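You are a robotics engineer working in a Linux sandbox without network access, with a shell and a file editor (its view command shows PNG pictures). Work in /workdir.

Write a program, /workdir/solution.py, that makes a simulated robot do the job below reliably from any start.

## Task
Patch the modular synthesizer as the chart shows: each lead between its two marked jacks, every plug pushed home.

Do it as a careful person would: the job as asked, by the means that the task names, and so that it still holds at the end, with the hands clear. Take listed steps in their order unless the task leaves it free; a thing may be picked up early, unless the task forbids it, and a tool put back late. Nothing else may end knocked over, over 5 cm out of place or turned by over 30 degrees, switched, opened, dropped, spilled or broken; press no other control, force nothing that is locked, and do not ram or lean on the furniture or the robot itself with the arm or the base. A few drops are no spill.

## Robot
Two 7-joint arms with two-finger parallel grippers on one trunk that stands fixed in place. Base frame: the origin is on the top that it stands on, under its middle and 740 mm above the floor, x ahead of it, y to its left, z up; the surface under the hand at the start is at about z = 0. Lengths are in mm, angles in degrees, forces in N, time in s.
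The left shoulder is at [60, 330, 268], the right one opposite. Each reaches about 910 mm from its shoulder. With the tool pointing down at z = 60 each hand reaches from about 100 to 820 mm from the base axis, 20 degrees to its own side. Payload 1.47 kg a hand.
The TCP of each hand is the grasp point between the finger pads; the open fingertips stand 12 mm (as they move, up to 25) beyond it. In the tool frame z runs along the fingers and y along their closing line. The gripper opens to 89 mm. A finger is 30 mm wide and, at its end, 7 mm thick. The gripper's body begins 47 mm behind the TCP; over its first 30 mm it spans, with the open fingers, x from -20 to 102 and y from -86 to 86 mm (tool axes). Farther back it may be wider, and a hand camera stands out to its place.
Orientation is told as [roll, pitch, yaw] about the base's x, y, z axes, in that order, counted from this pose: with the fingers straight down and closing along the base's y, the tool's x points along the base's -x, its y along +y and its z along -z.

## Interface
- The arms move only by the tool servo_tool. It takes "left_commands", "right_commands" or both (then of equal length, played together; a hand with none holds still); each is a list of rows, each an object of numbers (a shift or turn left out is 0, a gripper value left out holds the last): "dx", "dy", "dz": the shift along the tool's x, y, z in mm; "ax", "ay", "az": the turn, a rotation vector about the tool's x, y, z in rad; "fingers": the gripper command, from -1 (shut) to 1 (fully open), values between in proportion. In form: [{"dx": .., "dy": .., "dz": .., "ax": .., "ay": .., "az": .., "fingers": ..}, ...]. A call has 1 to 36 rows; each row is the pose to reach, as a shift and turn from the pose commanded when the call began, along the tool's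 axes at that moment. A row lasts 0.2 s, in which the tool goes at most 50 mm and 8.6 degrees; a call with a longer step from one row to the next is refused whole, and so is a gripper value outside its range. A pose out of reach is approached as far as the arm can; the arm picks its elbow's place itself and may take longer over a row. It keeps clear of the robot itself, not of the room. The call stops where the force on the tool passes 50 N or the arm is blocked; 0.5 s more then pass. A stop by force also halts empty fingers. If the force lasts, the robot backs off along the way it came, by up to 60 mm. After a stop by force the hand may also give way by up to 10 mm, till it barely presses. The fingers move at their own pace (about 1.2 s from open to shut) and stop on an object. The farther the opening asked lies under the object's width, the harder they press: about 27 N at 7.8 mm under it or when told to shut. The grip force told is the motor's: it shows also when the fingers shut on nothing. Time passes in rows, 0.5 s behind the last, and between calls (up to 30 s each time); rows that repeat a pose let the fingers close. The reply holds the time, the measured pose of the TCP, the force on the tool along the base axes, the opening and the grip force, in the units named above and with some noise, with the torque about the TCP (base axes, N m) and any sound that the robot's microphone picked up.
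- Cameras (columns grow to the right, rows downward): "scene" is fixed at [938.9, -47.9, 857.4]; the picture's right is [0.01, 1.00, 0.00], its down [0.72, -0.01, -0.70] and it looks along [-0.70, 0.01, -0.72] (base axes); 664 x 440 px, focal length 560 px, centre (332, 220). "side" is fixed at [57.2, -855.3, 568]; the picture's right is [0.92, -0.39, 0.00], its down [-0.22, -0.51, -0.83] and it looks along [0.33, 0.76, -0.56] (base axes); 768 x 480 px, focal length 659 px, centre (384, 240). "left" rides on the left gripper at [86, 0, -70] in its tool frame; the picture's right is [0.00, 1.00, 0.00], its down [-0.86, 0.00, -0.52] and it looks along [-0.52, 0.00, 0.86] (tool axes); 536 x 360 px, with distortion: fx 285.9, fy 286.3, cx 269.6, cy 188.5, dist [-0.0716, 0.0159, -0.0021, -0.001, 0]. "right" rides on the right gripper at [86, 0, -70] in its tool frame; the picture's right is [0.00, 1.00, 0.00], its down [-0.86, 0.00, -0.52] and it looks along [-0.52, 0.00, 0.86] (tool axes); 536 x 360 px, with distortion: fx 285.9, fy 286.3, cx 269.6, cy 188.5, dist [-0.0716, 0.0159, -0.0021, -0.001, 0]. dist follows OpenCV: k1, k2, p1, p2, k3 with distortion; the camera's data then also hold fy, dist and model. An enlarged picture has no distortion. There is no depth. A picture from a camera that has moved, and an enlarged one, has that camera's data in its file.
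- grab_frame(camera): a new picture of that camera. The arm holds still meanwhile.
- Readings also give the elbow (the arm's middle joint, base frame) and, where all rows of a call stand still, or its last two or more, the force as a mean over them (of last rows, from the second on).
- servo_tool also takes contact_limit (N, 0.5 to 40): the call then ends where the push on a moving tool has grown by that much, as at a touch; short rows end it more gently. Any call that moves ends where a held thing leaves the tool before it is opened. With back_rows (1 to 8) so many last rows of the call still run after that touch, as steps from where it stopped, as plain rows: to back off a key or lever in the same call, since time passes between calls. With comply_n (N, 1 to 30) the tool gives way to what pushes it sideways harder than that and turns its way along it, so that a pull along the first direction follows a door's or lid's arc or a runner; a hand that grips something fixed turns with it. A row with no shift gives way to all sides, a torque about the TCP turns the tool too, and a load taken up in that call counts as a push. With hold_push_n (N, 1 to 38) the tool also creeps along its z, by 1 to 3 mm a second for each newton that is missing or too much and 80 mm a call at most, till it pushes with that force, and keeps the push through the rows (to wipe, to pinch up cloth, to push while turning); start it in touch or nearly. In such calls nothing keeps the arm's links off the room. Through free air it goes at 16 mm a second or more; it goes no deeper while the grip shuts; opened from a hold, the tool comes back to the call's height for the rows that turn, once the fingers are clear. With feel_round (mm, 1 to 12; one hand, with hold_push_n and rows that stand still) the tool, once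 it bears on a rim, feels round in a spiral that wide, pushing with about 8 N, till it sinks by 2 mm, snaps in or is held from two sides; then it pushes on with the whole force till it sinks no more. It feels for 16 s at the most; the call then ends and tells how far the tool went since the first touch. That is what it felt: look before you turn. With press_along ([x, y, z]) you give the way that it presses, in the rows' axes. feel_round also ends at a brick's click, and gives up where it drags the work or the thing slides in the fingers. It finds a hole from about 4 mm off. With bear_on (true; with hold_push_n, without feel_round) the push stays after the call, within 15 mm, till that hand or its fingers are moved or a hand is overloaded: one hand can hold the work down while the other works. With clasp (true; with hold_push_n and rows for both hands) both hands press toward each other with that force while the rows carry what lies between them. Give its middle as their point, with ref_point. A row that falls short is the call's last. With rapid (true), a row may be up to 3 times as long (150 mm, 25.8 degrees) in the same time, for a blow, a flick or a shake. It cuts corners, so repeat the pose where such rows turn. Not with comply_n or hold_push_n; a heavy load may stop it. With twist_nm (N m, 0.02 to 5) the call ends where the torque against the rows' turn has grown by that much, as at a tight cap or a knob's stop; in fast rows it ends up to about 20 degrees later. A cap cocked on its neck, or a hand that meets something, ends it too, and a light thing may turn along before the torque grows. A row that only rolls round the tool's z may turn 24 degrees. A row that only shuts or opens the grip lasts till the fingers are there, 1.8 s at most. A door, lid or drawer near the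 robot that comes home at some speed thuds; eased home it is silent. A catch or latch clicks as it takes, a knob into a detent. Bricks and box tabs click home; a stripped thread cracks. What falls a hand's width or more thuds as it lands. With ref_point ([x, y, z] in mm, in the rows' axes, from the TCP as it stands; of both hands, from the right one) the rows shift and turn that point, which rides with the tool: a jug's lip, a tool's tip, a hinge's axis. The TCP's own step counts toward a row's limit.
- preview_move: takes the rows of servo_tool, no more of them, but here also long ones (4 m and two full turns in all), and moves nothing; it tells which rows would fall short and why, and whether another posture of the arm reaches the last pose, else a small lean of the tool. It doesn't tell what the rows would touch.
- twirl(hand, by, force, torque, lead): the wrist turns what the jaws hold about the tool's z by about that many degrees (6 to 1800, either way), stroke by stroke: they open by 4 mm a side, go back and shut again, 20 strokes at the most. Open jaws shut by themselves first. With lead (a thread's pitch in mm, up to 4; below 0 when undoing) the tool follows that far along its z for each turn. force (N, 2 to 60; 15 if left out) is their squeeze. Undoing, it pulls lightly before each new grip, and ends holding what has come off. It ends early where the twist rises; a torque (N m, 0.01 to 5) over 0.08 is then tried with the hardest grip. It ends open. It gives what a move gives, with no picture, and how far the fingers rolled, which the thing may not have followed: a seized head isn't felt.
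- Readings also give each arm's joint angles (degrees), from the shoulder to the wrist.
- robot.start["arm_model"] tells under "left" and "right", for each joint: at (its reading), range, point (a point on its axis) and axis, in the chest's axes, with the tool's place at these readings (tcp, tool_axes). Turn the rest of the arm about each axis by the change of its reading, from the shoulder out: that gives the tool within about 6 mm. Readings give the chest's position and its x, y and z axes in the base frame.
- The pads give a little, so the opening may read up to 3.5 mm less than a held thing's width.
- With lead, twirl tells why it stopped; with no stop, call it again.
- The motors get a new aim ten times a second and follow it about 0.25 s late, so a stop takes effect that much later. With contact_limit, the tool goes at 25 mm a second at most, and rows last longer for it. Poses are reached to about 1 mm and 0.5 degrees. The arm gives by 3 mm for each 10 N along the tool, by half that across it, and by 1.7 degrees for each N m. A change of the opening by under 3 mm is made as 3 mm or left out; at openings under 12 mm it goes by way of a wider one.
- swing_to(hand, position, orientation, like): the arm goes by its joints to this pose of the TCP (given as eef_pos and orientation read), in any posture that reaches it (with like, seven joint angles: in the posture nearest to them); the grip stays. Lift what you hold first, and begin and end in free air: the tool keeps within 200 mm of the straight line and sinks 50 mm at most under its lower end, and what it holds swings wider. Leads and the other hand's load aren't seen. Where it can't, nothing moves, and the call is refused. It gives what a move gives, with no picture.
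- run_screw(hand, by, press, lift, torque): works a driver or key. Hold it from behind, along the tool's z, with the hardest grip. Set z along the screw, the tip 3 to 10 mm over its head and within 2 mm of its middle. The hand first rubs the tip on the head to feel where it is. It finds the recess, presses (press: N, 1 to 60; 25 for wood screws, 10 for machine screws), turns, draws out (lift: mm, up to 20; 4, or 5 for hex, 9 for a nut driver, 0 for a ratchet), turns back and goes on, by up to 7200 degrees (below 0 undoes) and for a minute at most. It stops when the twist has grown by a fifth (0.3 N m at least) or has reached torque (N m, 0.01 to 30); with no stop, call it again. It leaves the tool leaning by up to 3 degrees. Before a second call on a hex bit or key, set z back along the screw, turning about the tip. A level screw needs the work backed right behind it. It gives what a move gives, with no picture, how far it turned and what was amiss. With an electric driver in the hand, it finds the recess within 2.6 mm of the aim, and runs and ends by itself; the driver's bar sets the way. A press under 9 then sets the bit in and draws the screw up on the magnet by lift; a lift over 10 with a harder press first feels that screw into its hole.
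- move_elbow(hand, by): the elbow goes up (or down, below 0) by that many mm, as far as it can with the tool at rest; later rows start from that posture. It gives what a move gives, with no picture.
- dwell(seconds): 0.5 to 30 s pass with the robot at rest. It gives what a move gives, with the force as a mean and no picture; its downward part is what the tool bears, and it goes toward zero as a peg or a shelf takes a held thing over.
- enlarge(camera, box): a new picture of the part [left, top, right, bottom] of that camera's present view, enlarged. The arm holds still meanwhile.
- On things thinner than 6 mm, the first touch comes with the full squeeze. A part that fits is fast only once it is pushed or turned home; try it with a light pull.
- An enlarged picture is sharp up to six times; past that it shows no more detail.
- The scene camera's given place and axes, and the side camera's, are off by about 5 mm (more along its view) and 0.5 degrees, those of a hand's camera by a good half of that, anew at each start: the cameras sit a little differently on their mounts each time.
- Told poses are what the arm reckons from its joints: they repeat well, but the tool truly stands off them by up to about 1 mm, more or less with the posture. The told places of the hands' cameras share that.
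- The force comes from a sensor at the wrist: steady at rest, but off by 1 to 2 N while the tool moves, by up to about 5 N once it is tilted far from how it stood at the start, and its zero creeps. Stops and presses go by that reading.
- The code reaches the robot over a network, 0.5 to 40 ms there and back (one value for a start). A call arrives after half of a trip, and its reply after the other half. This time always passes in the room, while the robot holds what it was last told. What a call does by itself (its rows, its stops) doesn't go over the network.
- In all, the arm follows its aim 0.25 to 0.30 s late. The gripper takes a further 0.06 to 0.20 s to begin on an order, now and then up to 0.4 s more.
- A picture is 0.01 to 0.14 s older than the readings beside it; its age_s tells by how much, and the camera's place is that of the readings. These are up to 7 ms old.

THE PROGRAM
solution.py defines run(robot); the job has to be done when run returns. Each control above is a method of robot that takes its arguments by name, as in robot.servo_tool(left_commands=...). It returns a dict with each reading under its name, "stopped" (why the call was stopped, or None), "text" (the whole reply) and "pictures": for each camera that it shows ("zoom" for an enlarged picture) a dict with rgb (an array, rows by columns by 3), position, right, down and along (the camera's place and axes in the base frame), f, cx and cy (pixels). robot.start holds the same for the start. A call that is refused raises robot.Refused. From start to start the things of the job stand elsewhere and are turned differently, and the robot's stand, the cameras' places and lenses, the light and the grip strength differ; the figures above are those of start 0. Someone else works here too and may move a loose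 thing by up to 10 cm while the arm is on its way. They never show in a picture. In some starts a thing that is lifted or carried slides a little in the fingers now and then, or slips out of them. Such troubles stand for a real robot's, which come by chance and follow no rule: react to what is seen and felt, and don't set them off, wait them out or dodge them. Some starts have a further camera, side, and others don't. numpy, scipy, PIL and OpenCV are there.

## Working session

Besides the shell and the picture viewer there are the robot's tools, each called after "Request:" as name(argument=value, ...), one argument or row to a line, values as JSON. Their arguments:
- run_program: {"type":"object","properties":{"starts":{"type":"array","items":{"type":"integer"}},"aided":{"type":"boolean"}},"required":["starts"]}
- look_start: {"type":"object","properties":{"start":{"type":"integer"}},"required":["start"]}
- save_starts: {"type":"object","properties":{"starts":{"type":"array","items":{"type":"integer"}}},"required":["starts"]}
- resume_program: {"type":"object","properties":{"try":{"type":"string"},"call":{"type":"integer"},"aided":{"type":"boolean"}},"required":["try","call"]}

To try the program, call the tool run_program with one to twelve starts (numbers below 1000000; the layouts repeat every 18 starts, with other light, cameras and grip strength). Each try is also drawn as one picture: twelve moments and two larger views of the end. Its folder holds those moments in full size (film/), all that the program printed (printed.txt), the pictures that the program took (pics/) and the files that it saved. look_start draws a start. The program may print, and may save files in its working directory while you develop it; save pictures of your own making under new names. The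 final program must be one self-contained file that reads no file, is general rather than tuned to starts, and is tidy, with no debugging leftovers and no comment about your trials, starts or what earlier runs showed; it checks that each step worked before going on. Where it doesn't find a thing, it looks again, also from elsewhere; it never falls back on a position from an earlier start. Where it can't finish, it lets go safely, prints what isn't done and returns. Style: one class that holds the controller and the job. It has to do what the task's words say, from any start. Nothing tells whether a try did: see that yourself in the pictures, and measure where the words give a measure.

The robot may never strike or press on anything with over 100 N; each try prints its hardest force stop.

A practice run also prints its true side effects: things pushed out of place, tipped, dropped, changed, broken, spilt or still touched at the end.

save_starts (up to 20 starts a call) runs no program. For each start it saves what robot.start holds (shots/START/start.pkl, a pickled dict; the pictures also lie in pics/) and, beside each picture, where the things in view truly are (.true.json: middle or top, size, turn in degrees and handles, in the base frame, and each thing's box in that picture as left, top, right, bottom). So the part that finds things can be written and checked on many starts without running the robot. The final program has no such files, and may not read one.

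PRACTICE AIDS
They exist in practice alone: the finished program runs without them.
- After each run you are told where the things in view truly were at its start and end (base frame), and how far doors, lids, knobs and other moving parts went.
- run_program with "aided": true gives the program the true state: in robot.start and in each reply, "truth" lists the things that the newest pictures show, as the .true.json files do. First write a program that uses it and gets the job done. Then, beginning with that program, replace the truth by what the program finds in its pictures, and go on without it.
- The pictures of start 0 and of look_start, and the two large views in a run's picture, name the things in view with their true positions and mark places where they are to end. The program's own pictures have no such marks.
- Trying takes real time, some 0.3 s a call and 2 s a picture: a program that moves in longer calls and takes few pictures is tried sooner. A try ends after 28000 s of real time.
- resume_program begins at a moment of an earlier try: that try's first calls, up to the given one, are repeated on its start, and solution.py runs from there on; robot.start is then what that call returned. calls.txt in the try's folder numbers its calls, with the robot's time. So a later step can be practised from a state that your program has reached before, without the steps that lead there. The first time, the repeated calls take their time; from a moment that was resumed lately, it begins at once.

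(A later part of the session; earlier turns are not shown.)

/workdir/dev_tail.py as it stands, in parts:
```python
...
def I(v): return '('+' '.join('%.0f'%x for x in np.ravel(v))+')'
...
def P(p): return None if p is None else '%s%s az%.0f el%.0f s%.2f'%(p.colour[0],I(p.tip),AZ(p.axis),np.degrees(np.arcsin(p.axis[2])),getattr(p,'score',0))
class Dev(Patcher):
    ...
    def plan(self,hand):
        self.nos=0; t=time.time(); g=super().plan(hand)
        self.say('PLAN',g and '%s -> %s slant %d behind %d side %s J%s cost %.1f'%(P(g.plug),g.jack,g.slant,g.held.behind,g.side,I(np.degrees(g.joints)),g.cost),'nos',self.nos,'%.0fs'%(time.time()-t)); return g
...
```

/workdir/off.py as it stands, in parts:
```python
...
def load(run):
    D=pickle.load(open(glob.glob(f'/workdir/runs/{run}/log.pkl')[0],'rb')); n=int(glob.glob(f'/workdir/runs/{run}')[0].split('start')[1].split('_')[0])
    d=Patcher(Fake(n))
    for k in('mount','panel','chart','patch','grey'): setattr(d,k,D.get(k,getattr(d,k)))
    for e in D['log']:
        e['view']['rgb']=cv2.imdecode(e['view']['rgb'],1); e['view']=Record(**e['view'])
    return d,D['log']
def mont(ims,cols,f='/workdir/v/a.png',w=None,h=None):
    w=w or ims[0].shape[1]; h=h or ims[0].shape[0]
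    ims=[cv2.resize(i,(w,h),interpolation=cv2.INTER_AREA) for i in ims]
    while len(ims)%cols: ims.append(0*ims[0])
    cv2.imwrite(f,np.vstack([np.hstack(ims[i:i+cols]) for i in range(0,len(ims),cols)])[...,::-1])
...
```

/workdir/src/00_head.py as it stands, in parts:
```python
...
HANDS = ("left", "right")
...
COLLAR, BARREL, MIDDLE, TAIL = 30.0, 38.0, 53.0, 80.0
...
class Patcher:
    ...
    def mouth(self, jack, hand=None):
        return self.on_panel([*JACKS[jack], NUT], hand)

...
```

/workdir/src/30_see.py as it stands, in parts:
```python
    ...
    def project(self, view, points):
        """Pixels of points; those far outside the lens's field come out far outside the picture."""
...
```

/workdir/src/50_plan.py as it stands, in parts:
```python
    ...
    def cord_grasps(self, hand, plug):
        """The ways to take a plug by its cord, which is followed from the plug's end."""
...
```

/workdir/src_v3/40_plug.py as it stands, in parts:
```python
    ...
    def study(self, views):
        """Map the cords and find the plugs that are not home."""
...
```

View /workdir/v/a.png

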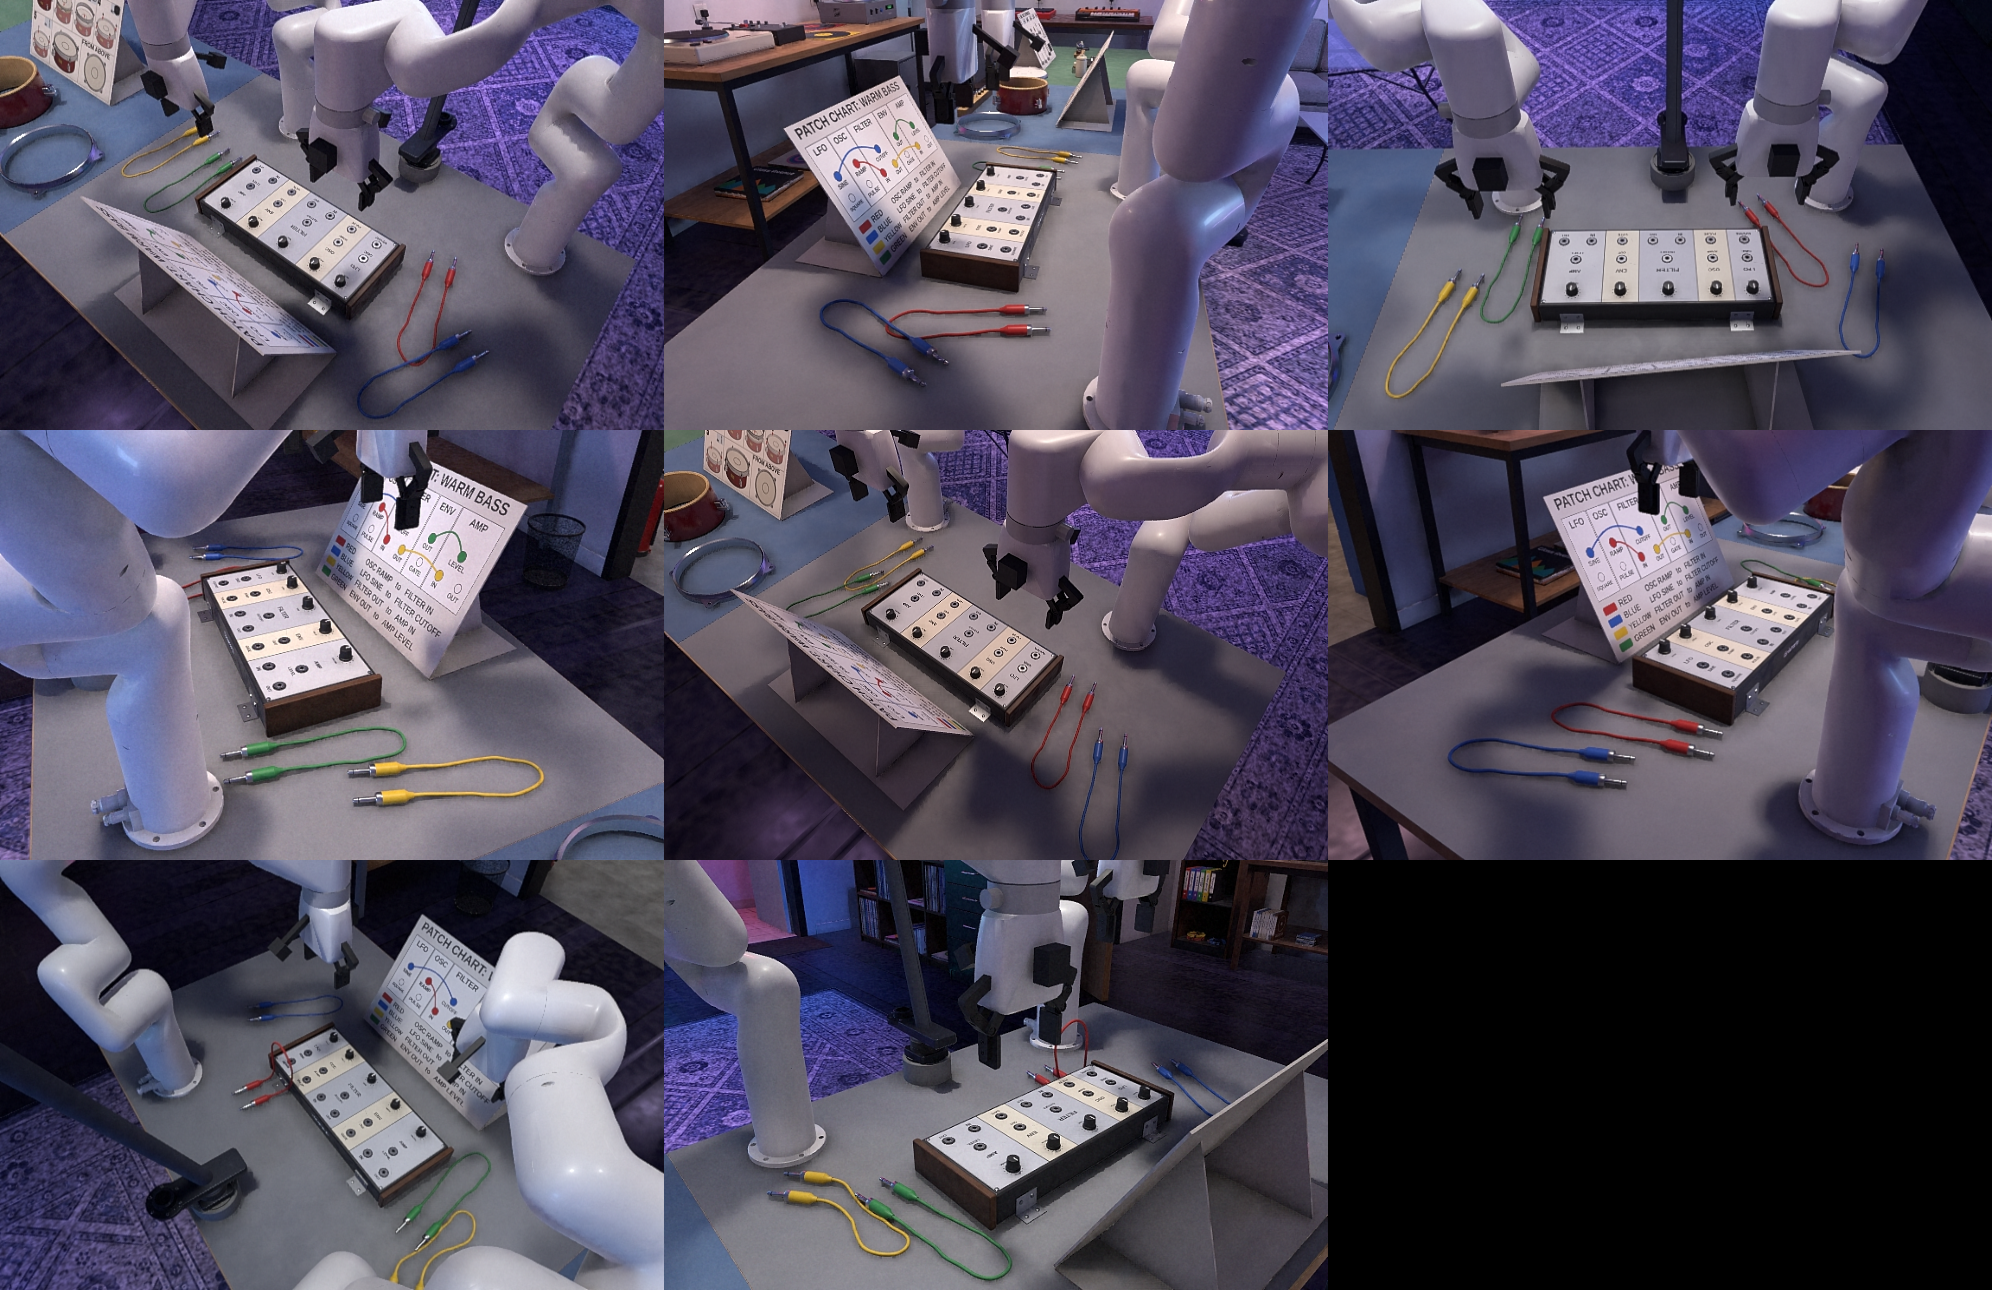

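```bash
cd /workdir; python3 - <<'E'
import pickle,numpy as np,json,glob
np.set_printoptions(precision=0,suppress=True)
def bp(n,c,u,v,z=0):
    p=pickle.load(open(f'shots/{n}/start.pkl','rb'))['pictures'][c]; h,w=p['rgb'].shape[:2]; u*=w/664; v*=h/430
    r=np.array(p['along'])+(u-p['cx'])/p['f']*np.array(p['right'])+(v-p['cy'])/p['f']*np.array(p['down']); o=np.array(p['position']); return o+r*(z-o[2])/r[2]
print('12 (panel 350,-90)',[bp(12,'scene',*q) for q in ((110,106),(147,75),(0,228),(200,93),(98,150),(50,75))], 'left edge',bp(12,'scene',648,254),bp(12,'scene',530,420))
print('8 (panel 350,60)',[bp(8,'scene',*q) for q in ((117,91),(165,58),(0,220),(190,72),(98,135))])
print(json.load(open(glob.glob('shots/8/pics/*scene.true.json')[0])).__repr__()[:100])
E
for s in 0 8; do echo == $s; grep -B7 "take failed" runs/023_start$s/trace.txt | grep -v SURVEY | cut -c1-190; done
```

```text
12 (panel 350,-90) [array([ 326., -816.,    0.]), array([ 164., -860.,    0.]), array([ 744., -625.,   -0.]), array([ 126., -666.,    0.]), array([ 456., -681.,    0.]), array([  347., -1088.,     0.])] left edge [-82. 519.   0.] [401. 469.   0.]
8 (panel 350,60) [array([ 347., -676.,    0.]), array([ 150., -707.,    0.]), array([ 803., -464.,   -0.]), array([ 147., -587.,    0.]), array([ 492., -549.,    0.])]
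{'time_s': 0.0, 'things': [{'name': 'red patch lead', 'centre': [416.0, 377.0, 4.0], 'corners': [[31
== 0
[c338 442s p81] CARRY 96 (45 -26 1 149 -15 69 -45) snag 8
[c341 447s p81] ENTER AMP LEVEL True tries 1 side 96 (-0 0 0 -0) cost 0.2
[c346 451s p81] SLIDE 14.0   8.7/-0 10.9/2 12.3/4 13.6/4 15.4/4
[c356 457s p82] SLIDE 33.0  snap 15.4/0 17.6/5 18.9/9 19.6/16 20.5/23 23.2/18 25.9/19 ['heard: snap'] 30.1/16
[c360 463s p83] SEAT True ['AMP LEVEL nan']
[c377 480s p89] PLAN g(150 -270 8) az184 el0 s0.85 -> None slant -50 behind 155 side [-0.4 -0.   0.9] J(6 -21 -3 153 10 62 9) cost 6.2 nos 0 4s
[c387 502s p89] !! take failed g(150 -270 8) az184 el0 s0.85
[c408 531s p95] PLAN g(152 -275 8) az187 el0 s0.90 -> None slant -50 behind 171 side [-0.1 -1.  -0.3] J(-31 31 -7 131 44 84 -149) cost 10.1 nos 0 3s
[c415 548s p95] !! take failed g(152 -275 8) az187 el0 s0.90
== 8
[c416 531s p97] CARRY 156 (82 14 3 121 -53 78 -42) snag 0
[c419 537s p97] ENTER FILTER OUT True tries 1 side 156 (-0 0 0 -0) cost 0.4
[c424 541s p97] SLIDE 14.0   8.8/-1 10.7/2 11.5/3 12.9/5 14.6/5
[c433 547s p98] SLIDE 33.0  snap 14.7/1 16.3/5 17.9/8 19.0/14 22.9/15 25.8/14 ['heard: snap'] 29.3/14
[c437 553s p99] SEAT True ['FILTER OUT -0.1']
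[c458 588s p105] PLAN g(246 -184 8) az194 el0 s0.85 -> None slant -50 behind 155 side [-0.6 -0.   0.8] J(26 -8 -0 141 1 49 22) cost 6.1 nos 0 3s
[c468 611s p105] !! take failed g(246 -184 8) az194 el0 s0.85
[c487 638s p111] PLAN g(248 -181 8) az190 el0 s0.93 -> None slant -90 behind 187 side [-0.8  0.   0.7] J(67 11 -7 160 70 -44 -15) cost 10.5 nos 0 4s
[c500 666s p111] !! take failed g(248 -181 8) az190 el0 s0.93
[c517 688s p117] PLAN g(240 -179 8) az186 el0 s0.95 -> None slant -90 behind 187 side [-0.3 -0.9  0.3] J(-9 19 -7 145 87 72 -131) cost 12.9 nos 0 4s
[c521 700s p117]   touch lower take (464 -180 48) (4 0 0)
[c522 703s p117] !! take failed g(240 -179 8) az186 el0 s0.95
[c538 723s p123] PLAN g(240 -180 8) az187 el0 s0.94 -> None slant 50 behind 187 side [-0.5 -0.6  0.6] J(14 -2 -4 144 34 40 136) cost 15.4 nos 0 4s
[c541 735s p123]   touch lower take (458 -178 75) (0 -0 0)
[c542 738s p123] !! take failed g(240 -180 8) az187 el0 s0.94
```

```bash
cd /workdir; cat a8.py | head -20; cat > k1.py <<'E'
from a8 import *
exec(open('dev_tail.py').read().split('class Dev')[0])
ims=[]
for arg in sys.argv[1:]:
    run,last=arg.split(':'); d,L=load(run); d.state=dict(d.state); d.possible=lambda h,p:True
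    E=[e for e in L[int(last)-6:int(last)]]; V=[e['view'] for e in E]; hand=V[0].hand; d.seated=dict(E[0]['seated'])
    for h in HANDS: d.state[h+'_joint angles']=np.degrees(E[-1]['joints'][h])
    d.study(V); g=d.plan(hand); print(arg,P(g.plug),g.slant,g.held.behind,I(g.goal[0]),g.side,'%.1f'%g.cost)
    C=d.cord_grasps(hand,g.plug); print(sorted({(int(c.held.behind),) for c in C}))
    pts={int(c.held.behind):c.goal[0]+c.goal[1]@(c.held.tip-(MIDDLE+c.held.behind)*c.held.axis)+6*c.side for c in C}
    print({k:I(v) for k,v in sorted(pts.items())})
    mid=g.goal[0]
    for v in [V[k] for k in (1,2,3,5)]:
        im=cv2.resize(v.rgb,None,fx=3,fy=3,interpolation=cv2.INTER_CUBIC); im=(255*(im/255.)**0.7).astype(np.uint8)
        for q in d.project(v,d.cords[g.plug.colour])*3+1: cv2.circle(im,tuple(q.astype(int).tolist()),1,(255,0,255),-1)
        for k,p in pts.items(): cv2.circle(im,tuple((d.project(v,p)*3+1).astype(int).tolist()),5,(255,255,255) if k!=g.held.behind else (255,0,0),1)
        c=(d.project(v,(mid+g.plug.tip)/2)*3).astype(int); im=np.pad(im,((240,240),(240,240),(0,0))); c=c.clip(0,[1607,1079]); ims.append(im[c[1]:c[1]+480,c[0]:c[0]+480])
mont(ims,4)
E
python3 k1.py 023_start0:89 023_start8:105 023_start9:195 2>&1 | tail; grep -n "SURVEY\|PLAN" runs/023_start9/trace.txt | tail -24 | cut -c1-200
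```

```text
from off import *
def surveys(L):
    i=0
    while i<len(L):
        if L[i]['tag']=='survey':
            j=i
            while j<len(L) and j<i+6 and L[j]['tag']=='survey' and L[j]['view'].hand==L[i]['view'].hand: j+=1
            yield i,L[i:j]; i=j
        else: i+=1
if __name__=='__main__':
  for run in sys.argv[1:]:
    d,L=load(run)
    for i,E in surveys(L):
        V=[e['view'] for e in E]; out=[]
        for jack,c in E[0]['seated'].items():
            T=[t for e in E for t in e['truth'] if t['name']==c+' patch plug' and np.linalg.norm(t['centre'][:2]-d.mouth(jack)[:2])<8]
            rises=np.arange(-4.,30); m=d.mouth(jack,V[0].hand)+(23+rises[:,None])*UP
            sc=d.plug_score(V,c,m,np.tile(-UP,(len(rises),1)))
            out.append('%s %.0f/%s(%.2f)'%(c[0],d.rise(V,jack,c),T[0]['centre'][2]-60 if T else None,sc.max()))
        if out: print(run,i,V[0].hand[0],*out)
[(155,), (171,), (187,), (203,), (219,)]
{155: '(348 -280 52)', 171: '(362 -283 58)', 187: '(375 -288 66)', 203: '(385 -295 76)', 219: '(391 -304 88)'}
023_start8:105 g(245 -182 8) az192 el0 s0.86 -50 155.0 (439 -159 81) [-0.6 -0.   0.8] 5.9
[(139,), (155,), (171,), (187,), (203,), (219,)]
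{139: '(424 -160 54)', 155: '(438 -159 61)', 171: '(449 -158 73)', 187: '(462 -159 83)', 203: '(473 -160 94)', 219: '(481 -161 108)'}
Traceback (most recent call last):
  File "/workdir/k1.py", line 8, in <module>
    d.study(V); g=d.plan(hand); print(arg,P(g.plug),g.slant,g.held.behind,I(g.goal[0]),g.side,'%.1f'%g.cost)
                                            ^^^^^^
AttributeError: 'NoneType' object has no attribute 'plug'
135:[c714 946s p180] SURVEY left r(267 270 8) az68 el0 s0.97
136:[c714 946s p180] PLAN None nos 0 1s
137:[c736 972s p189] SURVEY right r(268 268 8) az66 el0 s0.96
138:[c736 972s p189] PLAN None nos 0 0s
141:[c774 1026s p205] SURVEY left r(266 270 8) az68 el0 s0.95
142:[c775 1026s p205] PLAN r(266 270 8) az68 el0 s0.95 -> None slant -90 behind 155 side [-1.  -0.1  0.2] J(102 16 10 155 -62 86 146) cost 15.8 nos 0 4s
148:[c810 1075s p214] SURVEY left r(265 271 8) az69 el0 s0.96
149:[c811 1075s p214] PLAN r(265 271 8) az69 el0 s0.96 -> None slant -70 behind 171 side [-0.3 -0.8  0.5] J(68 12 4 122 -23 86 136) cost 14.6 nos 0 4s
151:[c845 1132s p223] SURVEY left r(266 268 8) az67 el0 s0.96
152:[c845 1132s p223] PLAN None nos 0 1s
153:[c869 1162s p232] SURVEY right r(265 267 8) az68 el0 s0.98
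154:[c869 1162s p232] PLAN None nos 0 0s
157:[c907 1214s p248] SURVEY left r(267 267 8) az65 el0 s0.95
158:[c908 1214s p248] PLAN r(267 267 8) az65 el0 s0.95 -> None slant 50 behind 155 side [-0.8  0.3  0.5] J(96 -45 -28 170 -48 61 -109) cost 18.2 nos 0 4s
164:[c943 1272s p257] SURVEY left r(247 240 8) az75 el0 s0.98
165:[c944 1272s p257] PLAN r(247 240 8) az75 el0 s0.98 -> None slant 50 behind 75 side [-0.6  0.1  0.8] J(64 -14 6 157 -16 55 -132) cost 8.8 nos 0 4s
172:[c1001 1373s p266] SURVEY left r(255 248 8) az193 el0 s0.96
173:[c1002 1373s p266] PLAN r(255 248 8) az193 el0 s0.96 -> None slant 75 behind 0 side [-0.   0.1  1. ] J(48 -26 -45 159 -8 53 -155) cost 7.3 nos 0 4s
175:[c1006 1382s p267] PLAN r(256 248 3) az192 el-8 s1.00 -> FILTER IN slant 62 behind 0 side [-0.2  0.1  1. ] J(58 -27 -54 156 -10 59 -154) cost -8.1 nos 0 3s
180:[c1043 1436s p279] SURVEY left r(256 250 8) az192 el0 s0.96
181:[c1044 1436s p279] PLAN r(256 250 8) az192 el0 s0.96 -> None slant -90 behind 59 side [-0.3  0.8  0.5] J(-29 7 -12 157 62 70 -143) cost 12.6 nos 0 4s
187:[c1093 1510s p288] SURVEY left r(502 307 8) az1 el0 s0.97
188:[c1094 1510s p288] PLAN r(502 307 8) az1 el0 s0.97 -> FILTER IN slant 54 behind 0 side [ 0.  -0.1  1. ] J(29 -2 0 166 59 -26 -34) cost -11.2 nos 0 4s
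190:[c1098 1518s p289] PLAN r(499 307 2) az2 el-8 s1.00 -> FILTER IN slant 45 behind 0 side [ 0.1 -0.1  1. ] J(27 -1 0 166 54 -27 -30) cost -11.7 nos 0 2s
```

```bash
cd /workdir; python3 k1.py 023_start0:89 023_start8:105 023_start9:205 2>&1 | tail -3; sed -n 120,190p runs/023_start9/trace.txt | grep -v "SURVEY\|CHECK" | cut -c1-200
```

```text
023_start9:205 r(268 271 8) az67 el0 s0.94 -50 155.0 (254 97 84) [-0.9 -0.5 -0. ] 13.1
[(139,), (155,)]
{139: '(261 119 60)', 155: '(265 111 74)'}
[c584 761s p130] PLAN None nos 0 0s
[c622 811s p146] PLAN None nos 0 1s
[c646 842s p155] PLAN None nos 0 0s
[c685 893s p171] PLAN r(268 270 8) az67 el0 s0.95 -> None slant -50 behind 171 side [ 1.  -0.   0.1] J(17 21 10 114 13 87 -157) cost 11.5 nos 0 4s
[c691 913s p171]   touch leg travel (357 131 134) (1 0 3)
[c692 916s p171]   travel failed (344 116 112) (17 21 10 114 13 87 -157) at (374 159 167) (9 13 10 114 13 91 -151)
[c692 916s p171] !! approach failed r(268 270 8) az67 el0 s0.95
[c714 946s p180] PLAN None nos 0 1s
[c736 972s p189] PLAN None nos 0 0s
[c775 1026s p205] PLAN r(266 270 8) az68 el0 s0.95 -> None slant -90 behind 155 side [-1.  -0.1  0.2] J(102 16 10 155 -62 86 146) cost 15.8 nos 0 4s
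[c778 1034s p205]   REFUSED swing_to it found no way there; nothing moved
[c781 1041s p205]   REFUSED swing_to it found no way there; nothing moved
[c783 1042s p205]   REFUSED swing_to it found no way there; nothing moved
[c783 1042s p205]   travel failed (186 102 91) (102 16 10 155 -62 86 146) at (160 127 147) (136 2 -17 156 -48 92 123)
[c783 1042s p205] !! approach failed r(266 270 8) az68 el0 s0.95
[c811 1075s p214] PLAN r(265 271 8) az69 el0 s0.96 -> None slant -70 behind 171 side [-0.3 -0.8  0.5] J(68 12 4 122 -23 86 136) cost 14.6 nos 0 4s
[c818 1095s p214] !! take failed r(265 271 8) az69 el0 s0.96
[c845 1132s p223] PLAN None nos 0 1s
[c869 1162s p232] PLAN None nos 0 0s
[c908 1214s p248] PLAN r(267 267 8) az65 el0 s0.95 -> None slant 50 behind 155 side [-0.8  0.3  0.5] J(96 -45 -28 170 -48 61 -109) cost 18.2 nos 0 4s
[c914 1231s p248]  measure True [154.9   0.  158.5] slant 50.0 s0.81 w 3.6 F (-1 -0 0)
[c914 1231s p248] !! lay red 155.0
[c914 1231s p248] CARRY None (92 -38 -31 162 -48 58 -118) snag 0
[c915 1231s p248] !! carry failed
[c916 1236s p248]   touch shift let_go (258 105 97) (-1 -0 2)
[c944 1272s p257] PLAN r(247 240 8) az75 el0 s0.98 -> None slant 50 behind 75 side [-0.6  0.1  0.8] J(64 -14 6 157 -16 55 -132) cost 8.8 nos 0 4s
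[c951 1294s p257]   touch lower take (231 113 32) (-0 -0 1)
[c954 1300s p257]  measure True [ 93.6   0.  107.1] slant 50.0 s0.81 w 4.0 F (-0 -0 0)
[c954 1300s p257] !! lay red 75.0
[c967 1323s p257]  measure True [ 93.6   0.  107.1] slant 50.0 s0.81 w 4.0 F (-1 -3 3)
[c967 1323s p257] CARRY 0 (-45 21 58 132 -16 80 -168) snag 0
[c969 1327s p257]   touch shift let_go (332 283 35) (-1 -3 4)
[c1002 1373s p266] PLAN r(255 248 8) az193 el0 s0.96 -> None slant 75 behind 0 side [-0.   0.1  1. ] J(48 -26 -45 159 -8 53 -155) cost 7.3 nos 0 4s
[c1005 1382s p267]  inspect r(256 248 3) az192 el-8 s0.84
[c1006 1382s p267] PLAN r(256 248 3) az192 el-8 s1.00 -> FILTER IN slant 62 behind 0 side [-0.2  0.1  1. ] J(58 -27 -54 156 -10 59 -154) cost -8.1 nos 0 3s
[c1010 1387s p268]  inspect r(257 248 2) az192 el-11 s0.87
[c1012 1390s p269]  inspect r(257 248 2) az192 el-11 s0.85
[c1014 1392s p270]  inspect r(256 248 1) az192 el-11 s0.86
[c1017 1397s p270] !! take failed r(257 248 2) az192 el-11 s1.00
[c1044 1436s p279] PLAN r(256 250 8) az192 el0 s0.96 -> None slant -90 behind 59 side [-0.3  0.8  0.5] J(-29 7 -12 157 62 70 -143) cost 12.6 nos 0 4s
[c1050 1452s p279]  measure True [-114.7    0.    19. ] slant -90.0 s0.86 w 3.6 F (0 0 1)
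[c1050 1452s p279] !! lay red 59.0
[c1061 1467s p279]  measure True [-114.7    0.    19. ] slant -90.0 s0.86 w 3.6 F (-0 0 1)
[c1061 1467s p279] CARRY 0 (10 -5 1 151 0 34 -95) snag 0
[c1063 1472s p279]   touch shift let_go (413 266 26) (-0 0 1)
[c1094 1510s p288] PLAN r(502 307 8) az1 el0 s0.97 -> FILTER IN slant 54 behind 0 side [ 0.  -0.1  1. ] J(29 -2 0 166 59 -26 -34) cost -11.2 nos 0 4s
[c1097 1518s p289]  inspect r(499 307 2) az2 el-8 s0.75
[c1098 1518s p289] PLAN r(499 307 2) az2 el-8 s1.00 -> FILTER IN slant 45 behind 0 side [ 0.1 -0.1  1. ] J(27 -1 0 166 54 -27 -30) cost -11.7 nos 0 2s
```

View /workdir/v/a.png

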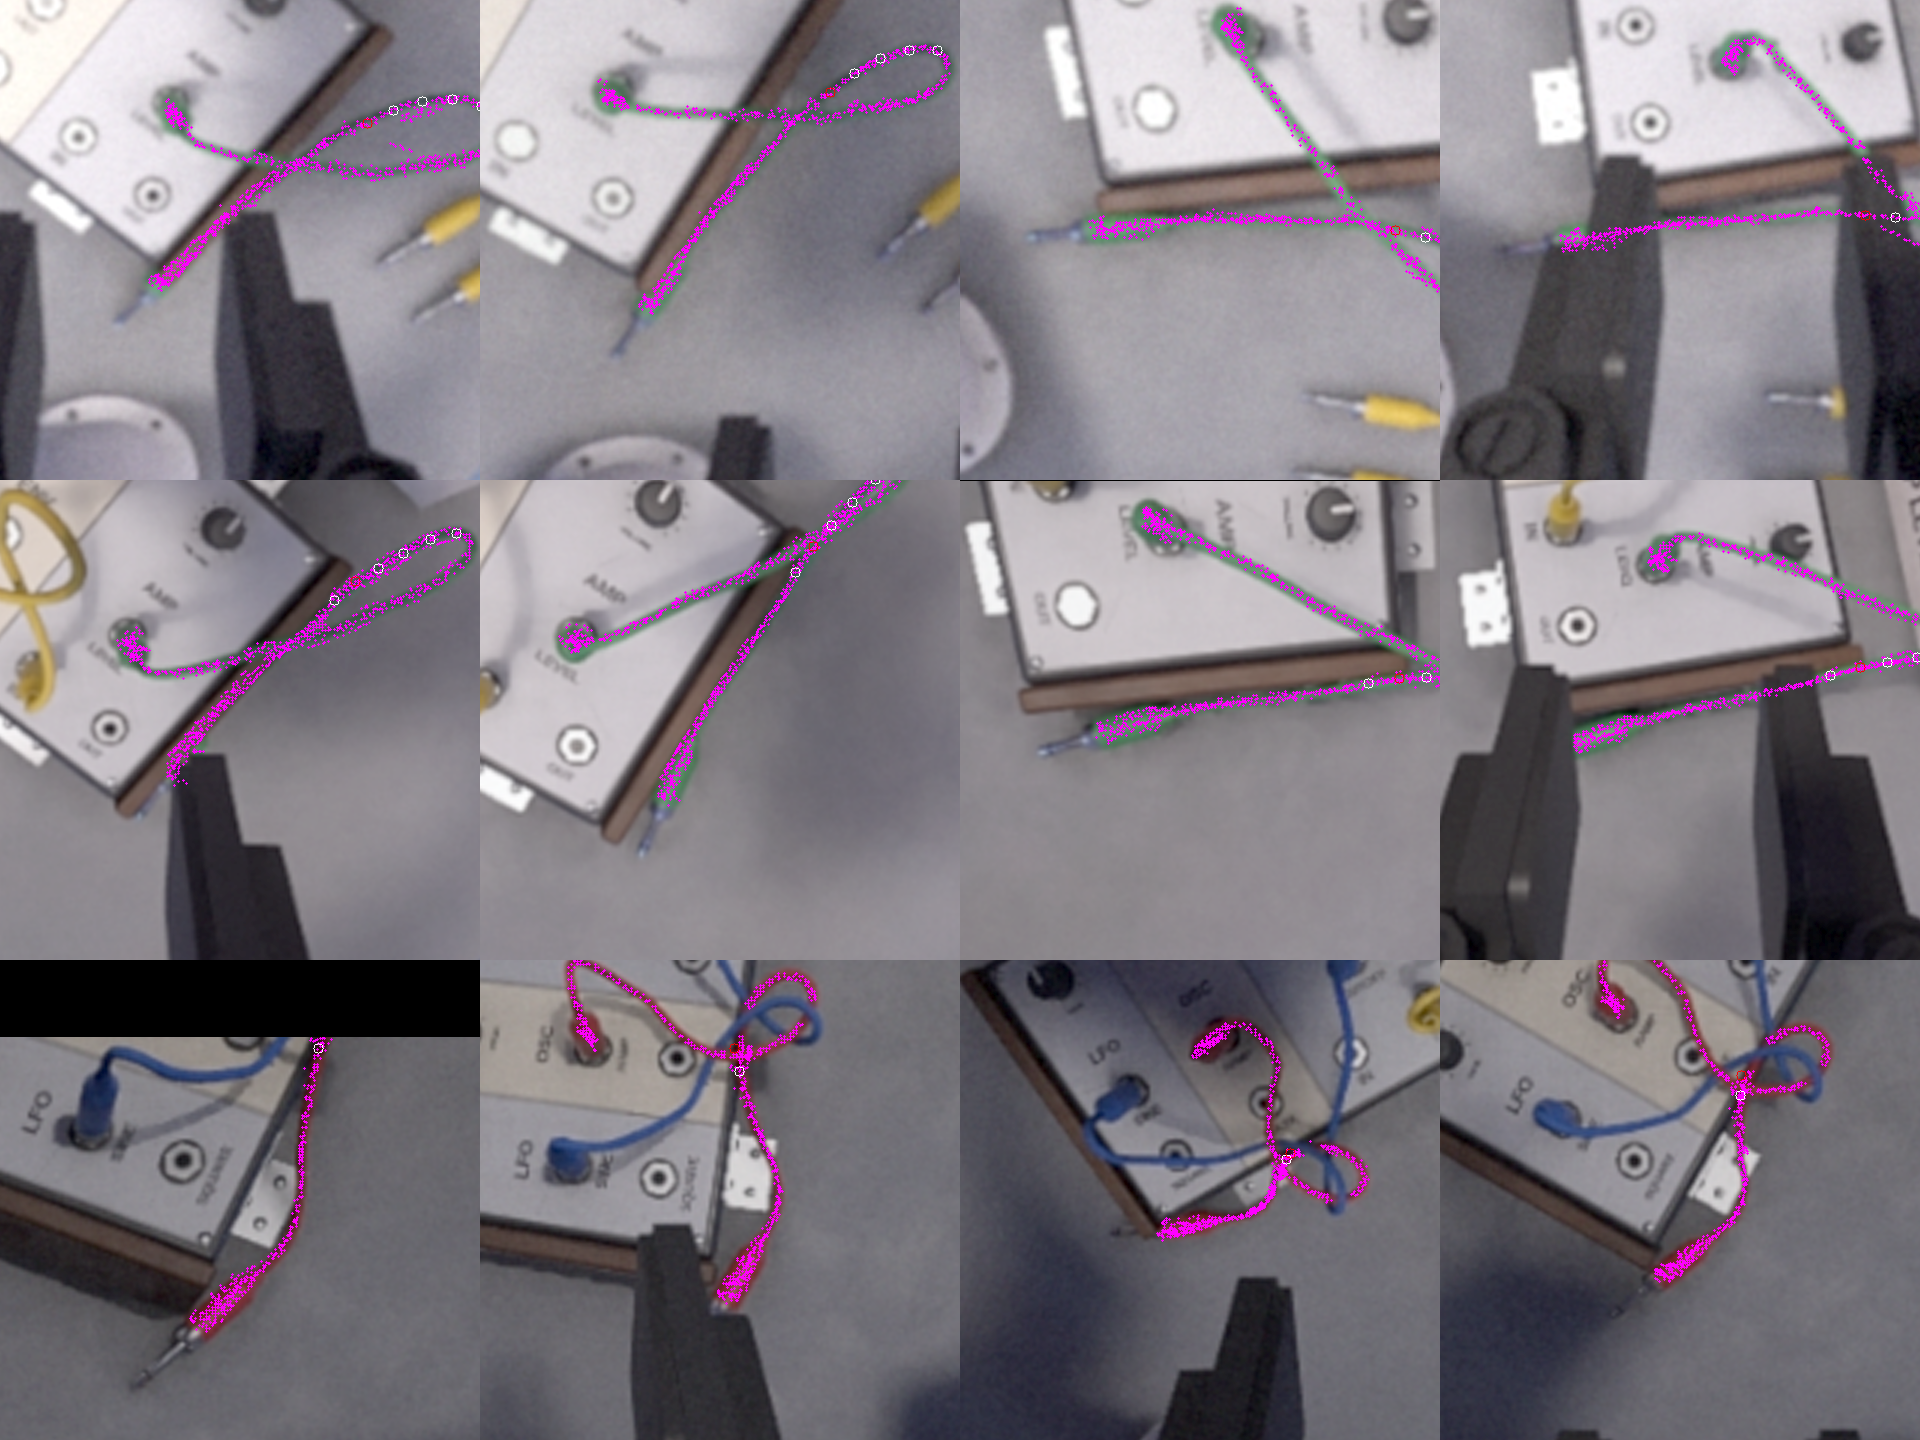

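```bash
cd /workdir; f(){ echo == $1 $2; awk -v a=$2 -v b=$3 '{n=substr($1,3)+0; if(n>=a&&n<=b) print}' runs/023_start$1/trace.txt | grep -v "SURVEY" | cut -c1-230; }; f 4 190 275; f 6 232 272; f 6 420 426;  f 6 750 842; f 6 955 970; f 13 560 600
```

```text
== 4 190
[c193 256s p48]  measure True [49.4 -2.8 68.1] slant 51.3 s0.85 w 15.5 F (0 -0 1)
[c193 256s p48] CARRY 252 (49 7 21 124 -31 94 -30) snag 0
[c196 261s p48] ENTER OSC RAMP True tries 1 side 252 (-0 -0 0 0) cost 1.1
[c200 264s p48] SLIDE 14.0   9.3/1 10.8/3 13.3/5 14.9/7
[c213 274s p49] SLIDE 33.0   14.9/2 16.5/6 17.8/15 18.7/20 20.1/27 21.3/26 22.4/28 23.7/29 24.3/31 25.3/32 25.7/32 26.8/33
[c213 274s p49] !! slip OSC RAMP 32
[c225 285s p49] SLIDE 35.0   11.8/1 14.4/2 17.2/3 20.9/4 24.5/4 27.3/6 30.0/8 33.0/9 35.5/11
[c225 285s p49] !! slip OSC RAMP 35
[c232 292s p49] SLIDE 0   23.0/6 22.9/-3 21.6/-11 14.4/-1
[c233 293s p49]  measure False [49.4 -2.8 68.1] slant 51.3 s0.85 w 25.5 F (0 -0 1)
[c233 293s p49] !! lost w26
[c233 293s p49] !! lay red 0
[c251 317s p55] PLAN r(275 131 49) az127 el-62 s0.61 -> OSC RAMP slant 45 behind 0 side [0.6 0.8 0.2] J(17 7 -6 130 25 79 66) cost 20.9 nos 0 7s
[c254 328s p56]  inspect r(286 110 31) az240 el-84 s0.66
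[c255 328s p56] PLAN r(286 110 31) az240 el-84 s1.00 -> OSC RAMP slant 36 behind 0 side [ 0.9 -0.5 -0. ] J(36 25 -0 107 8 84 0) cost -16.6 nos 0 4s
[c265 348s p57]  inspect r(288 113 30) az298 el-89 s0.64
[c267 351s p58]  inspect r(289 114 30) az343 el-89 s0.66
[c269 353s p59]  inspect r(288 114 30) az225 el-90 s0.67
[c275 359s p59] SLIDE 33.0  snap 23.5/1 23.6/9 27.4/10 ['heard: snap'] 30.3/12
== 6 232
[c235 283s p56] PLAN r(184 201 8) az169 el0 s0.78 -> None slant -50 behind 139 side [-0.4  0.1  0.9] J(22 -12 -2 143 11 63 7) cost 12.1 nos 0 4s
[c239 296s p56]   touch lower take (366 181 78) (-0 -0 0)
[c242 298s p56]   touch shift handle (365 176 79) (-0 -1 0)
[c242 298s p56]  measure True [-142.6    0.   148.3] slant -50.0 s0.84 w 13.3 F (-0 -1 0)
[c242 298s p56] !! lay red 139.0
[c242 298s p56] CARRY None (22 1 -1 142 13 52 4) snag 61
[c243 298s p56] !! carry failed
[c244 299s p56]   touch shift let_go (365 176 79) (0 -1 0)
[c264 323s p62] PLAN r(187 197 8) az171 el0 s0.80 -> None slant 50 behind 187 side [-0.7 -0.1  0.7] J(32 -17 2 154 -15 43 -136) cost 20.0 nos 0 5s
[c268 335s p62]   touch lower take (405 176 81) (1 -1 -0)
[c271 340s p62]  measure True [179.4   0.  179.1] slant 50.0 s0.84 w 3.4 F (0 -0 -0)
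[c271 340s p62] !! lay red 187.0
[c271 340s p62] CARRY None (29 -12 -0 146 -16 45 -140) snag 134
[c272 340s p62] !! carry failed
== 6 420
[c423 558s p94] PLAN y(467 111 111) az235 el49 s0.61 -> None slant 110 behind 0 side [-0.2  0.8  0.5] J(-14 17 -1 140 -100 -44 -5) cost 33.0 nos 0 2s
[c426 564s p95]  inspect None
[c426 564s p95] !! approach failed y(467 111 111) az235 el49 s0.61
== 6 750
[c751 999s p185]  measure True [44.3  1.2 49.7] slant 62.6 s0.78 w 15.6 F (-0 -0 -0)
[c756 1006s p185]   REFUSED swing_to it found no way there; nothing moved
[c758 1008s p185]   REFUSED swing_to it found no way there; nothing moved
[c760 1010s p185]   REFUSED swing_to it found no way there; nothing moved
[c762 1013s p185]   REFUSED swing_to it found no way there; nothing moved
[c764 1015s p185]   REFUSED swing_to it found no way there; nothing moved
[c766 1017s p185]   REFUSED swing_to it found no way there; nothing moved
[c768 1020s p185]   REFUSED swing_to it found no way there; nothing moved
[c770 1023s p185]   REFUSED swing_to it found no way there; nothing moved
[c771 1023s p186]  measure True [45.   2.4 49.4] slant 62.2 s0.85 w 15.6 F (-0 -0 -0)
[c771 1023s p186] CARRY 192 (-5 -113 71 156 -107 -57 9) snag 0
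[c773 1024s p186] ENTER FILTER OUT False tries 0 side 192 (-0 -0 0 0) cost 1.0
[c773 1024s p186] !! enter failed FILTER OUT
[c775 1029s p187]  measure True [45.5  2.  49.3] slant 62.1 s0.84 w 15.6 F (-0 -0 -0)
[c778 1032s p187]   REFUSED swing_to it found no way there; nothing moved
[c781 1037s p187]   REFUSED swing_to it found no way there; nothing moved
[c783 1042s p187]   REFUSED swing_to it found no way there; nothing moved
[c785 1045s p187]   REFUSED swing_to it found no way there; nothing moved
[c787 1046s p187]   REFUSED swing_to it found no way there; nothing moved
[c787 1046s p187]   travel failed (138 -69 162) (106 -24 13 166 -57 73 -40) at (181 -85 200) (-1 -99 62 151 -130 -58 42)
[c788 1046s p188]  measure True [45.6  1.8 49.1] slant 62.8 s0.82 w 15.6 F (0 -0 -0)
[c788 1046s p188] CARRY None (-1 -99 62 151 -130 -58 42) snag 0
[c789 1046s p188] !! carry failed
[c789 1046s p188] !! lay yellow 0
[c802 1075s p189]  measure True [45.3  0.8 49.7] slant 62.5 s0.74 w 15.6 F (-0 -1 -0)
[c802 1075s p189] CARRY 0 (15 -20 7 166 -36 44 124) snag 0
[c804 1079s p189]   touch shift let_go (326 -306 31) (-0 -0 0)
[c836 1128s p198] PLAN y(377 -347 8) az326 el0 s0.97 -> FILTER OUT slant 54 behind 0 side [-0.1 -0.1  1. ] J(-33 -39 50 166 -155 -13 -150) cost -2.2 nos 0 5s
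[c842 1145s p198]   REFUSED swing_to it found no way there; nothing moved
[c842 1145s p198]   travel failed (318 -320 97) (-33 -39 50 166 -155 -13 -150) at (319 -316 100) (-30 -36 53 164 -170 -14 -126)
[c842 1145s p198] !! approach failed y(377 -347 8) az326 el0 s0.97
== 6 955
[c957 1327s p227] SEAT True ['FILTER OUT -0.1']
[c961 1337s p227]   touch leg travel (178 -231 143) (2 3 -1)
[c962 1339s p227]   travel failed (340 -468 383) (-36 -14 -10 109 24 110 -131) at (194 -196 139) (103 -35 -15 167 -40 84 -73)
[c962 1339s p227] !! wriggle
== 13 560
[c565 724s p125] SLIDE 33.0  snap 14.5/0 15.6/6 16.9/12 18.7/17 19.6/23 23.9/17 26.9/17 ['heard: snap'] 29.7/18
[c569 730s p126] SEAT True ['FILTER OUT -0.1']
[c573 739s p126]   touch leg travel (211 -118 250) (1 0 -1)
[c574 740s p126]   travel failed (340 -468 383) (-36 -14 -10 109 24 110 -131) at (216 -106 238) (80 -13 -1 133 -26 96 -55)
[c574 740s p126] !! wriggle
[c577 743s p126]   touch wriggle wriggle (218 -106 237) (1 2 -2)
[c578 744s p126]   touch shift wriggle (216 -102 240) (2 2 -4)
[c580 748s p126]   touch leg travel (228 -114 253) (1 2 -3)
[c581 749s p126]   travel failed (340 -468 383) (-162 -70 49 97 49 160 164) at (215 -102 241) (78 -13 2 132 -26 96 -46)
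[c581 749s p126] !! wriggle
[c597 771s p131] CHECK left ['LFO SINE 0.7', 'FILTER CUTOFF nan', 'OSC RAMP 0.3', 'FILTER IN -0.1', 'FILTER CUTOFF 0.3']
```

```bash
cd /workdir; f(){ echo == $1 $2; awk -v a=$2 -v b=$3 '{n=substr($1,3)+0; if(n>=a&&n<=b) print}' runs/023_start$1/trace.txt | grep -v "SURVEY\|measure\|CARRY" | cut -c1-230; }; f 7 465 565; f 2 640 690; f 9 360 430; f 10 392 440; f 12 305 345; grep -h "CHECK" runs/023_start[67]/trace.txt | cut -c1-200
```

```text
== 7 465
[c465 626s p107] ENTER ENV OUT True tries 1 side 336 (0 -0 -0 0) cost 1.6
[c470 630s p107] SLIDE 14.0   8.6/0 10.3/4 11.6/6 12.1/8 14.5/5
[c479 636s p108] SLIDE 33.0 blocked  14.5/-0 16.3/5 17.5/11 19.2/16 23.0/14 25.4/17 26.4/23 26.6/28
[c479 636s p108] !! blocked ENV OUT 32
[c491 646s p108] SLIDE 0   26.5/-0 25.9/-9 23.7/-12 16.5/-4 13.0/-4 8.6/-0 4.8/-0 1.4/-0 -1.6/-0
[c508 677s p111] ENTER ENV OUT True tries 1 side 156 (78 -35 -27 12) cost 1.5
[c513 680s p111] SLIDE 14.0   9.2/0 10.2/3 11.5/5 13.9/4 15.8/5
[c521 686s p112] SLIDE 33.0 blocked  15.7/0 17.7/6 18.8/11 20.0/19 24.0/14 25.8/18 26.4/26
[c521 686s p112] !! blocked ENV OUT 32
[c533 696s p112] SLIDE 0   25.2/-0 24.9/-8 23.9/-14 21.6/-16 13.9/-4 8.0/0 4.4/-0 1.5/-0 -2.1/-0
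[c545 718s p115] ENTER ENV OUT True tries 1 side 180 (-85 0 30 -0) cost 3.0
[c550 722s p115] SLIDE 14.0   8.2/1 10.6/3 11.7/5 13.7/5 15.5/4
[c559 728s p116] SLIDE 33.0  snap 15.6/-0 17.4/4 18.9/12 20.1/18 23.5/14 27.6/13 ['heard: snap'] 30.5/15
[c563 734s p117] SEAT True ['ENV OUT nan']
== 2 640
[c642 829s p160] SLIDE 14.0   9.0/2 10.8/4 11.6/7 12.9/6 14.6/6
[c652 835s p161] SLIDE 33.0 blocked  14.6/0 15.8/6 18.1/11 19.0/16 19.9/20 24.2/18 25.7/19 27.2/23 27.4/28
[c652 835s p161] !! blocked FILTER IN 32
[c665 846s p161] SLIDE 0   28.0/0 28.0/-7 26.5/-11 26.3/-18 23.2/-20 20.0/-19 6.9/-1 4.1/-0 0.5/-0 -2.5/-0
[c681 881s p164] ENTER FILTER IN True tries 1 side 204 (-78 -35 27 12) cost 2.1
[c686 884s p164] SLIDE 14.0   8.8/0 10.2/4 11.4/7 13.8/6 15.1/6
== 9 360
[c362 478s p89] SLIDE 14.0   8.6/1 10.8/4 11.4/8 12.2/7 14.3/6
[c371 484s p90] SLIDE 33.0 blocked  14.3/3 15.9/7 17.5/12 19.0/18 21.5/19 25.2/18 26.2/22 26.2/30
[c371 484s p90] !! blocked AMP IN 32
[c383 495s p90] SLIDE 0   24.8/1 23.1/-4 23.2/-14 22.9/-23 19.3/-22 10.1/-5 4.2/0 0.5/0 -2.5/0
[c400 530s p93]   touch shift enter (293 -135 122) (0 1 4)
[c404 533s p94]   touch shift enter (290 -138 123) (0 -0 4)
[c408 537s p95]   touch shift enter (291 -134 118) (1 -0 1)
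[c412 541s p96]   touch shift enter (293 -136 119) (1 -0 2)
[c416 546s p97] ENTER AMP IN True tries 5 side 264 (-13 -124 3 30) cost 3.2
[c422 550s p97] SLIDE 14.0   8.0/2 10.1/5 11.3/8 11.8/9 13.2/10 14.4/9
== 10 392
[c393 521s p92] SLIDE 14.0   8.7/2 10.6/5 11.9/7 12.9/7 14.6/7
[c403 528s p93] SLIDE 33.0 blocked  14.5/5 16.8/6 18.0/11 19.6/16 21.8/16 24.9/18 25.7/23 25.9/26 26.2/30
[c403 528s p93] !! blocked FILTER OUT 32
[c416 540s p93] SLIDE 0   29.2/2 29.0/-4 28.6/-10 27.9/-14 24.4/-15 14.3/-3 8.7/2 4.9/2 1.6/2 -2.1/2
[c432 571s p96] ENTER FILTER OUT True tries 1 side 216 (-69 -50 24 18) cost 6.3
[c437 575s p96] SLIDE 14.0   8.8/2 9.8/4 11.5/6 13.9/7 15.1/6
== 12 305
[c314 435s p77] ENTER FILTER IN False tries 1 side 240 (23 39 -0 -0) cost 3.5
[c314 435s p77] !! enter failed FILTER IN
[c324 456s p80] ENTER FILTER IN True tries 1 side 156 (-35 -78 12 27) cost 3.2
[c329 459s p80] SLIDE 14.0   9.1/1 10.8/3 12.0/6 13.4/5 15.1/5
[c338 465s p81] SLIDE 33.0  snap 15.1/3 17.5/5 19.1/10 20.0/14 22.7/14 26.6/14 ['heard: snap'] 29.3/14
[c342 471s p82] SEAT True ['FILTER IN 0.3']
[c685 904s p161] CHECK left ['LFO SINE 0.3', 'FILTER CUTOFF 0.5', 'OSC RAMP 1.3', 'FILTER IN 0.1']
[c692 915s p164] CHECK right ['AMP LEVEL -0.3', 'ENV OUT -0.1', 'AMP IN -0.1']
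[c983 1373s p231] CHECK left ['LFO SINE 0.3', 'FILTER CUTOFF 0.3', 'OSC RAMP 1.3', 'FILTER IN 0.1']
[c991 1383s p235] CHECK right ['AMP LEVEL -0.1', 'ENV OUT 0.1', 'AMP IN 0.3', 'FILTER OUT -0.3']
[c719 944s p151] CHECK left ['LFO SINE 0.1', 'FILTER CUTOFF 0.1', 'OSC RAMP 0.1', 'FILTER IN 12.5', 'FILTER IN -0.1']
[c730 959s p156] CHECK right ['AMP LEVEL 0.3', 'ENV OUT 0.1', 'AMP IN 1.5', 'FILTER OUT -0.3', 'AMP IN 1.3']
```

```bash
cd /workdir; grep -A4 "ENTER OSC RAMP" runs/023_start6/trace.txt | cut -c1-200; grep -A4 "ENTER AMP IN" runs/023_start7/trace.txt | cut -c1-200; cat runs/023_*/trace.txt | grep -o "snap'\].*" | awk '{print $2}' | sort -n | tr '\n' ' '; echo; cat runs/023_*/trace.txt | grep "SEAT" | grep -o "[-0-9.nai f]*'\]" | awk '{print $NF}' | tr -d "']" | sort -n | uniq -c | tr '\n' ';' ; echo;  cat runs/023_*/trace.txt | grep "CHECK" | grep -o " [-0-9.naif]*'" | tr -d "'" | sort -n | uniq -c | tr '\n' ';'; python3 - <<'E'
from off import *
for run,c,j in(('023_start6','red','OSC RAMP'),('023_start7','yellow','AMP IN')):
    d,L=load(run); last=None
    for i,e in enumerate(L):
        for t in e['truth']:
            if t['name']==c+' patch plug' and np.linalg.norm(np.array(t['centre'][:2])-d.mouth(j)[:2])<4 and t['centre'][2]!=last: last=t['centre'][2]; print(run,i,e['n'],e['tag'],t['centre'])
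E
```

```text
[c197 244s p48] ENTER OSC RAMP True tries 1 side 204 (-0 -0 0 0) cost 0.4
[c202 248s p48] SLIDE 14.0   9.0/-0 10.5/2 12.1/5 13.0/7 15.5/5
[c211 254s p49] SLIDE 33.0  snap 15.6/0 17.0/5 18.8/10 19.8/16 23.2/15 26.6/16 ['heard: snap'] 29.6/15
[c215 260s p50] SEAT True ['OSC RAMP 0.3']
[c234 283s p56] SURVEY left r(184 201 8) az169 el0 s0.78; y(465 168 114) az142 el58 s0.63; g(92 -238 8) az212 el0 s0.99; g(118 -277 8) az212 el0 s0.98
[c616 810s p129] ENTER AMP IN True tries 1 side 120 (-0 0 0 -0) cost 0.2
[c620 813s p129] SLIDE 14.0   8.7/0 11.5/2 12.3/4 14.0/4
[c629 819s p130] SLIDE 33.0  snap 14.0/0 15.5/4 18.5/6 20.6/14 23.4/11 26.6/12 ['heard: snap'] 29.1/19
[c633 824s p131] SEAT True ['AMP IN 1.3']
[c651 847s p137] SURVEY right y(244 -363 12) az251 el-10 s0.90
28.1/12 28.2/10 28.4/10 28.4/10 28.5/14 28.5/16 28.5/9 28.6/16 28.7/10 28.7/16 28.8/11 28.9/11 29.0/11 29.0/16 29.0/16 29.1/11 29.1/19 29.1/8 29.2/17 29.2/8 29.2/9 29.3/13 29.3/14 29.3/14 29.3/15 29.3/16 29.3/25 29.4/13 29.4/9 29.5/15 29.5/16 29.5/17 29.6/15 29.6/18 29.6/25 29.7/10 29.7/13 29.7/15 29.7/15 29.7/15 29.7/17 29.7/18 29.7/18 29.7/18 29.8/17 29.8/9 29.9/10 29.9/12 29.9/14 29.9/14 29.9/16 29.9/17 30.0/13 30.0/15 30.0/17 30.0/18 30.1/13 30.1/14 30.1/16 30.1/16 30.1/16 30.1/18 30.2/12 30.2/14 30.2/14 30.2/18 30.3/12 30.3/14 30.3/19 30.4/12 30.4/17 30.4/18 30.5/15 30.6/11 30.6/14 30.6/15 30.6/17 30.6/18 30.7/12 30.7/14 30.7/17 30.7/18 30.8/10 30.9/15 30.9/15 31.0/11 31.0/12 31.0/18 31.0/18 31.0/23 31.1/19 31.3/16 31.3/18 31.5/19 32.9/19 34.1/19 
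     21 -0.1;     16 nan;     50 0.1;      7 0.3;      1 0.5;      1 1.3;
      1  -0.9;      2  -0.7;      1  -0.5;     11  -0.3;     33  -0.1;    135  ;     13  nan;     42  0.1;     46  0.3;     15  0.5;      3  0.7;      3  1.3;      1  1.5;      1  5.5;      1  11.9;      1  12.3;      1  12.5;      2  16.9;023_start6 47 194 inspect [288.0, 64.0, 134.0]
023_start6 48 203 foul [289.0, 64.0, 75.0]
023_start6 49 215 seat [288.0, 64.0, 60.0]
023_start6 74 341 survey [288.0, 64.0, 61.0]
023_start7 128 613 inspect [292.0, -162.0, 136.0]
023_start7 129 621 foul [293.0, -162.0, 76.0]
023_start7 130 633 seat [293.0, -162.0, 61.0]
```

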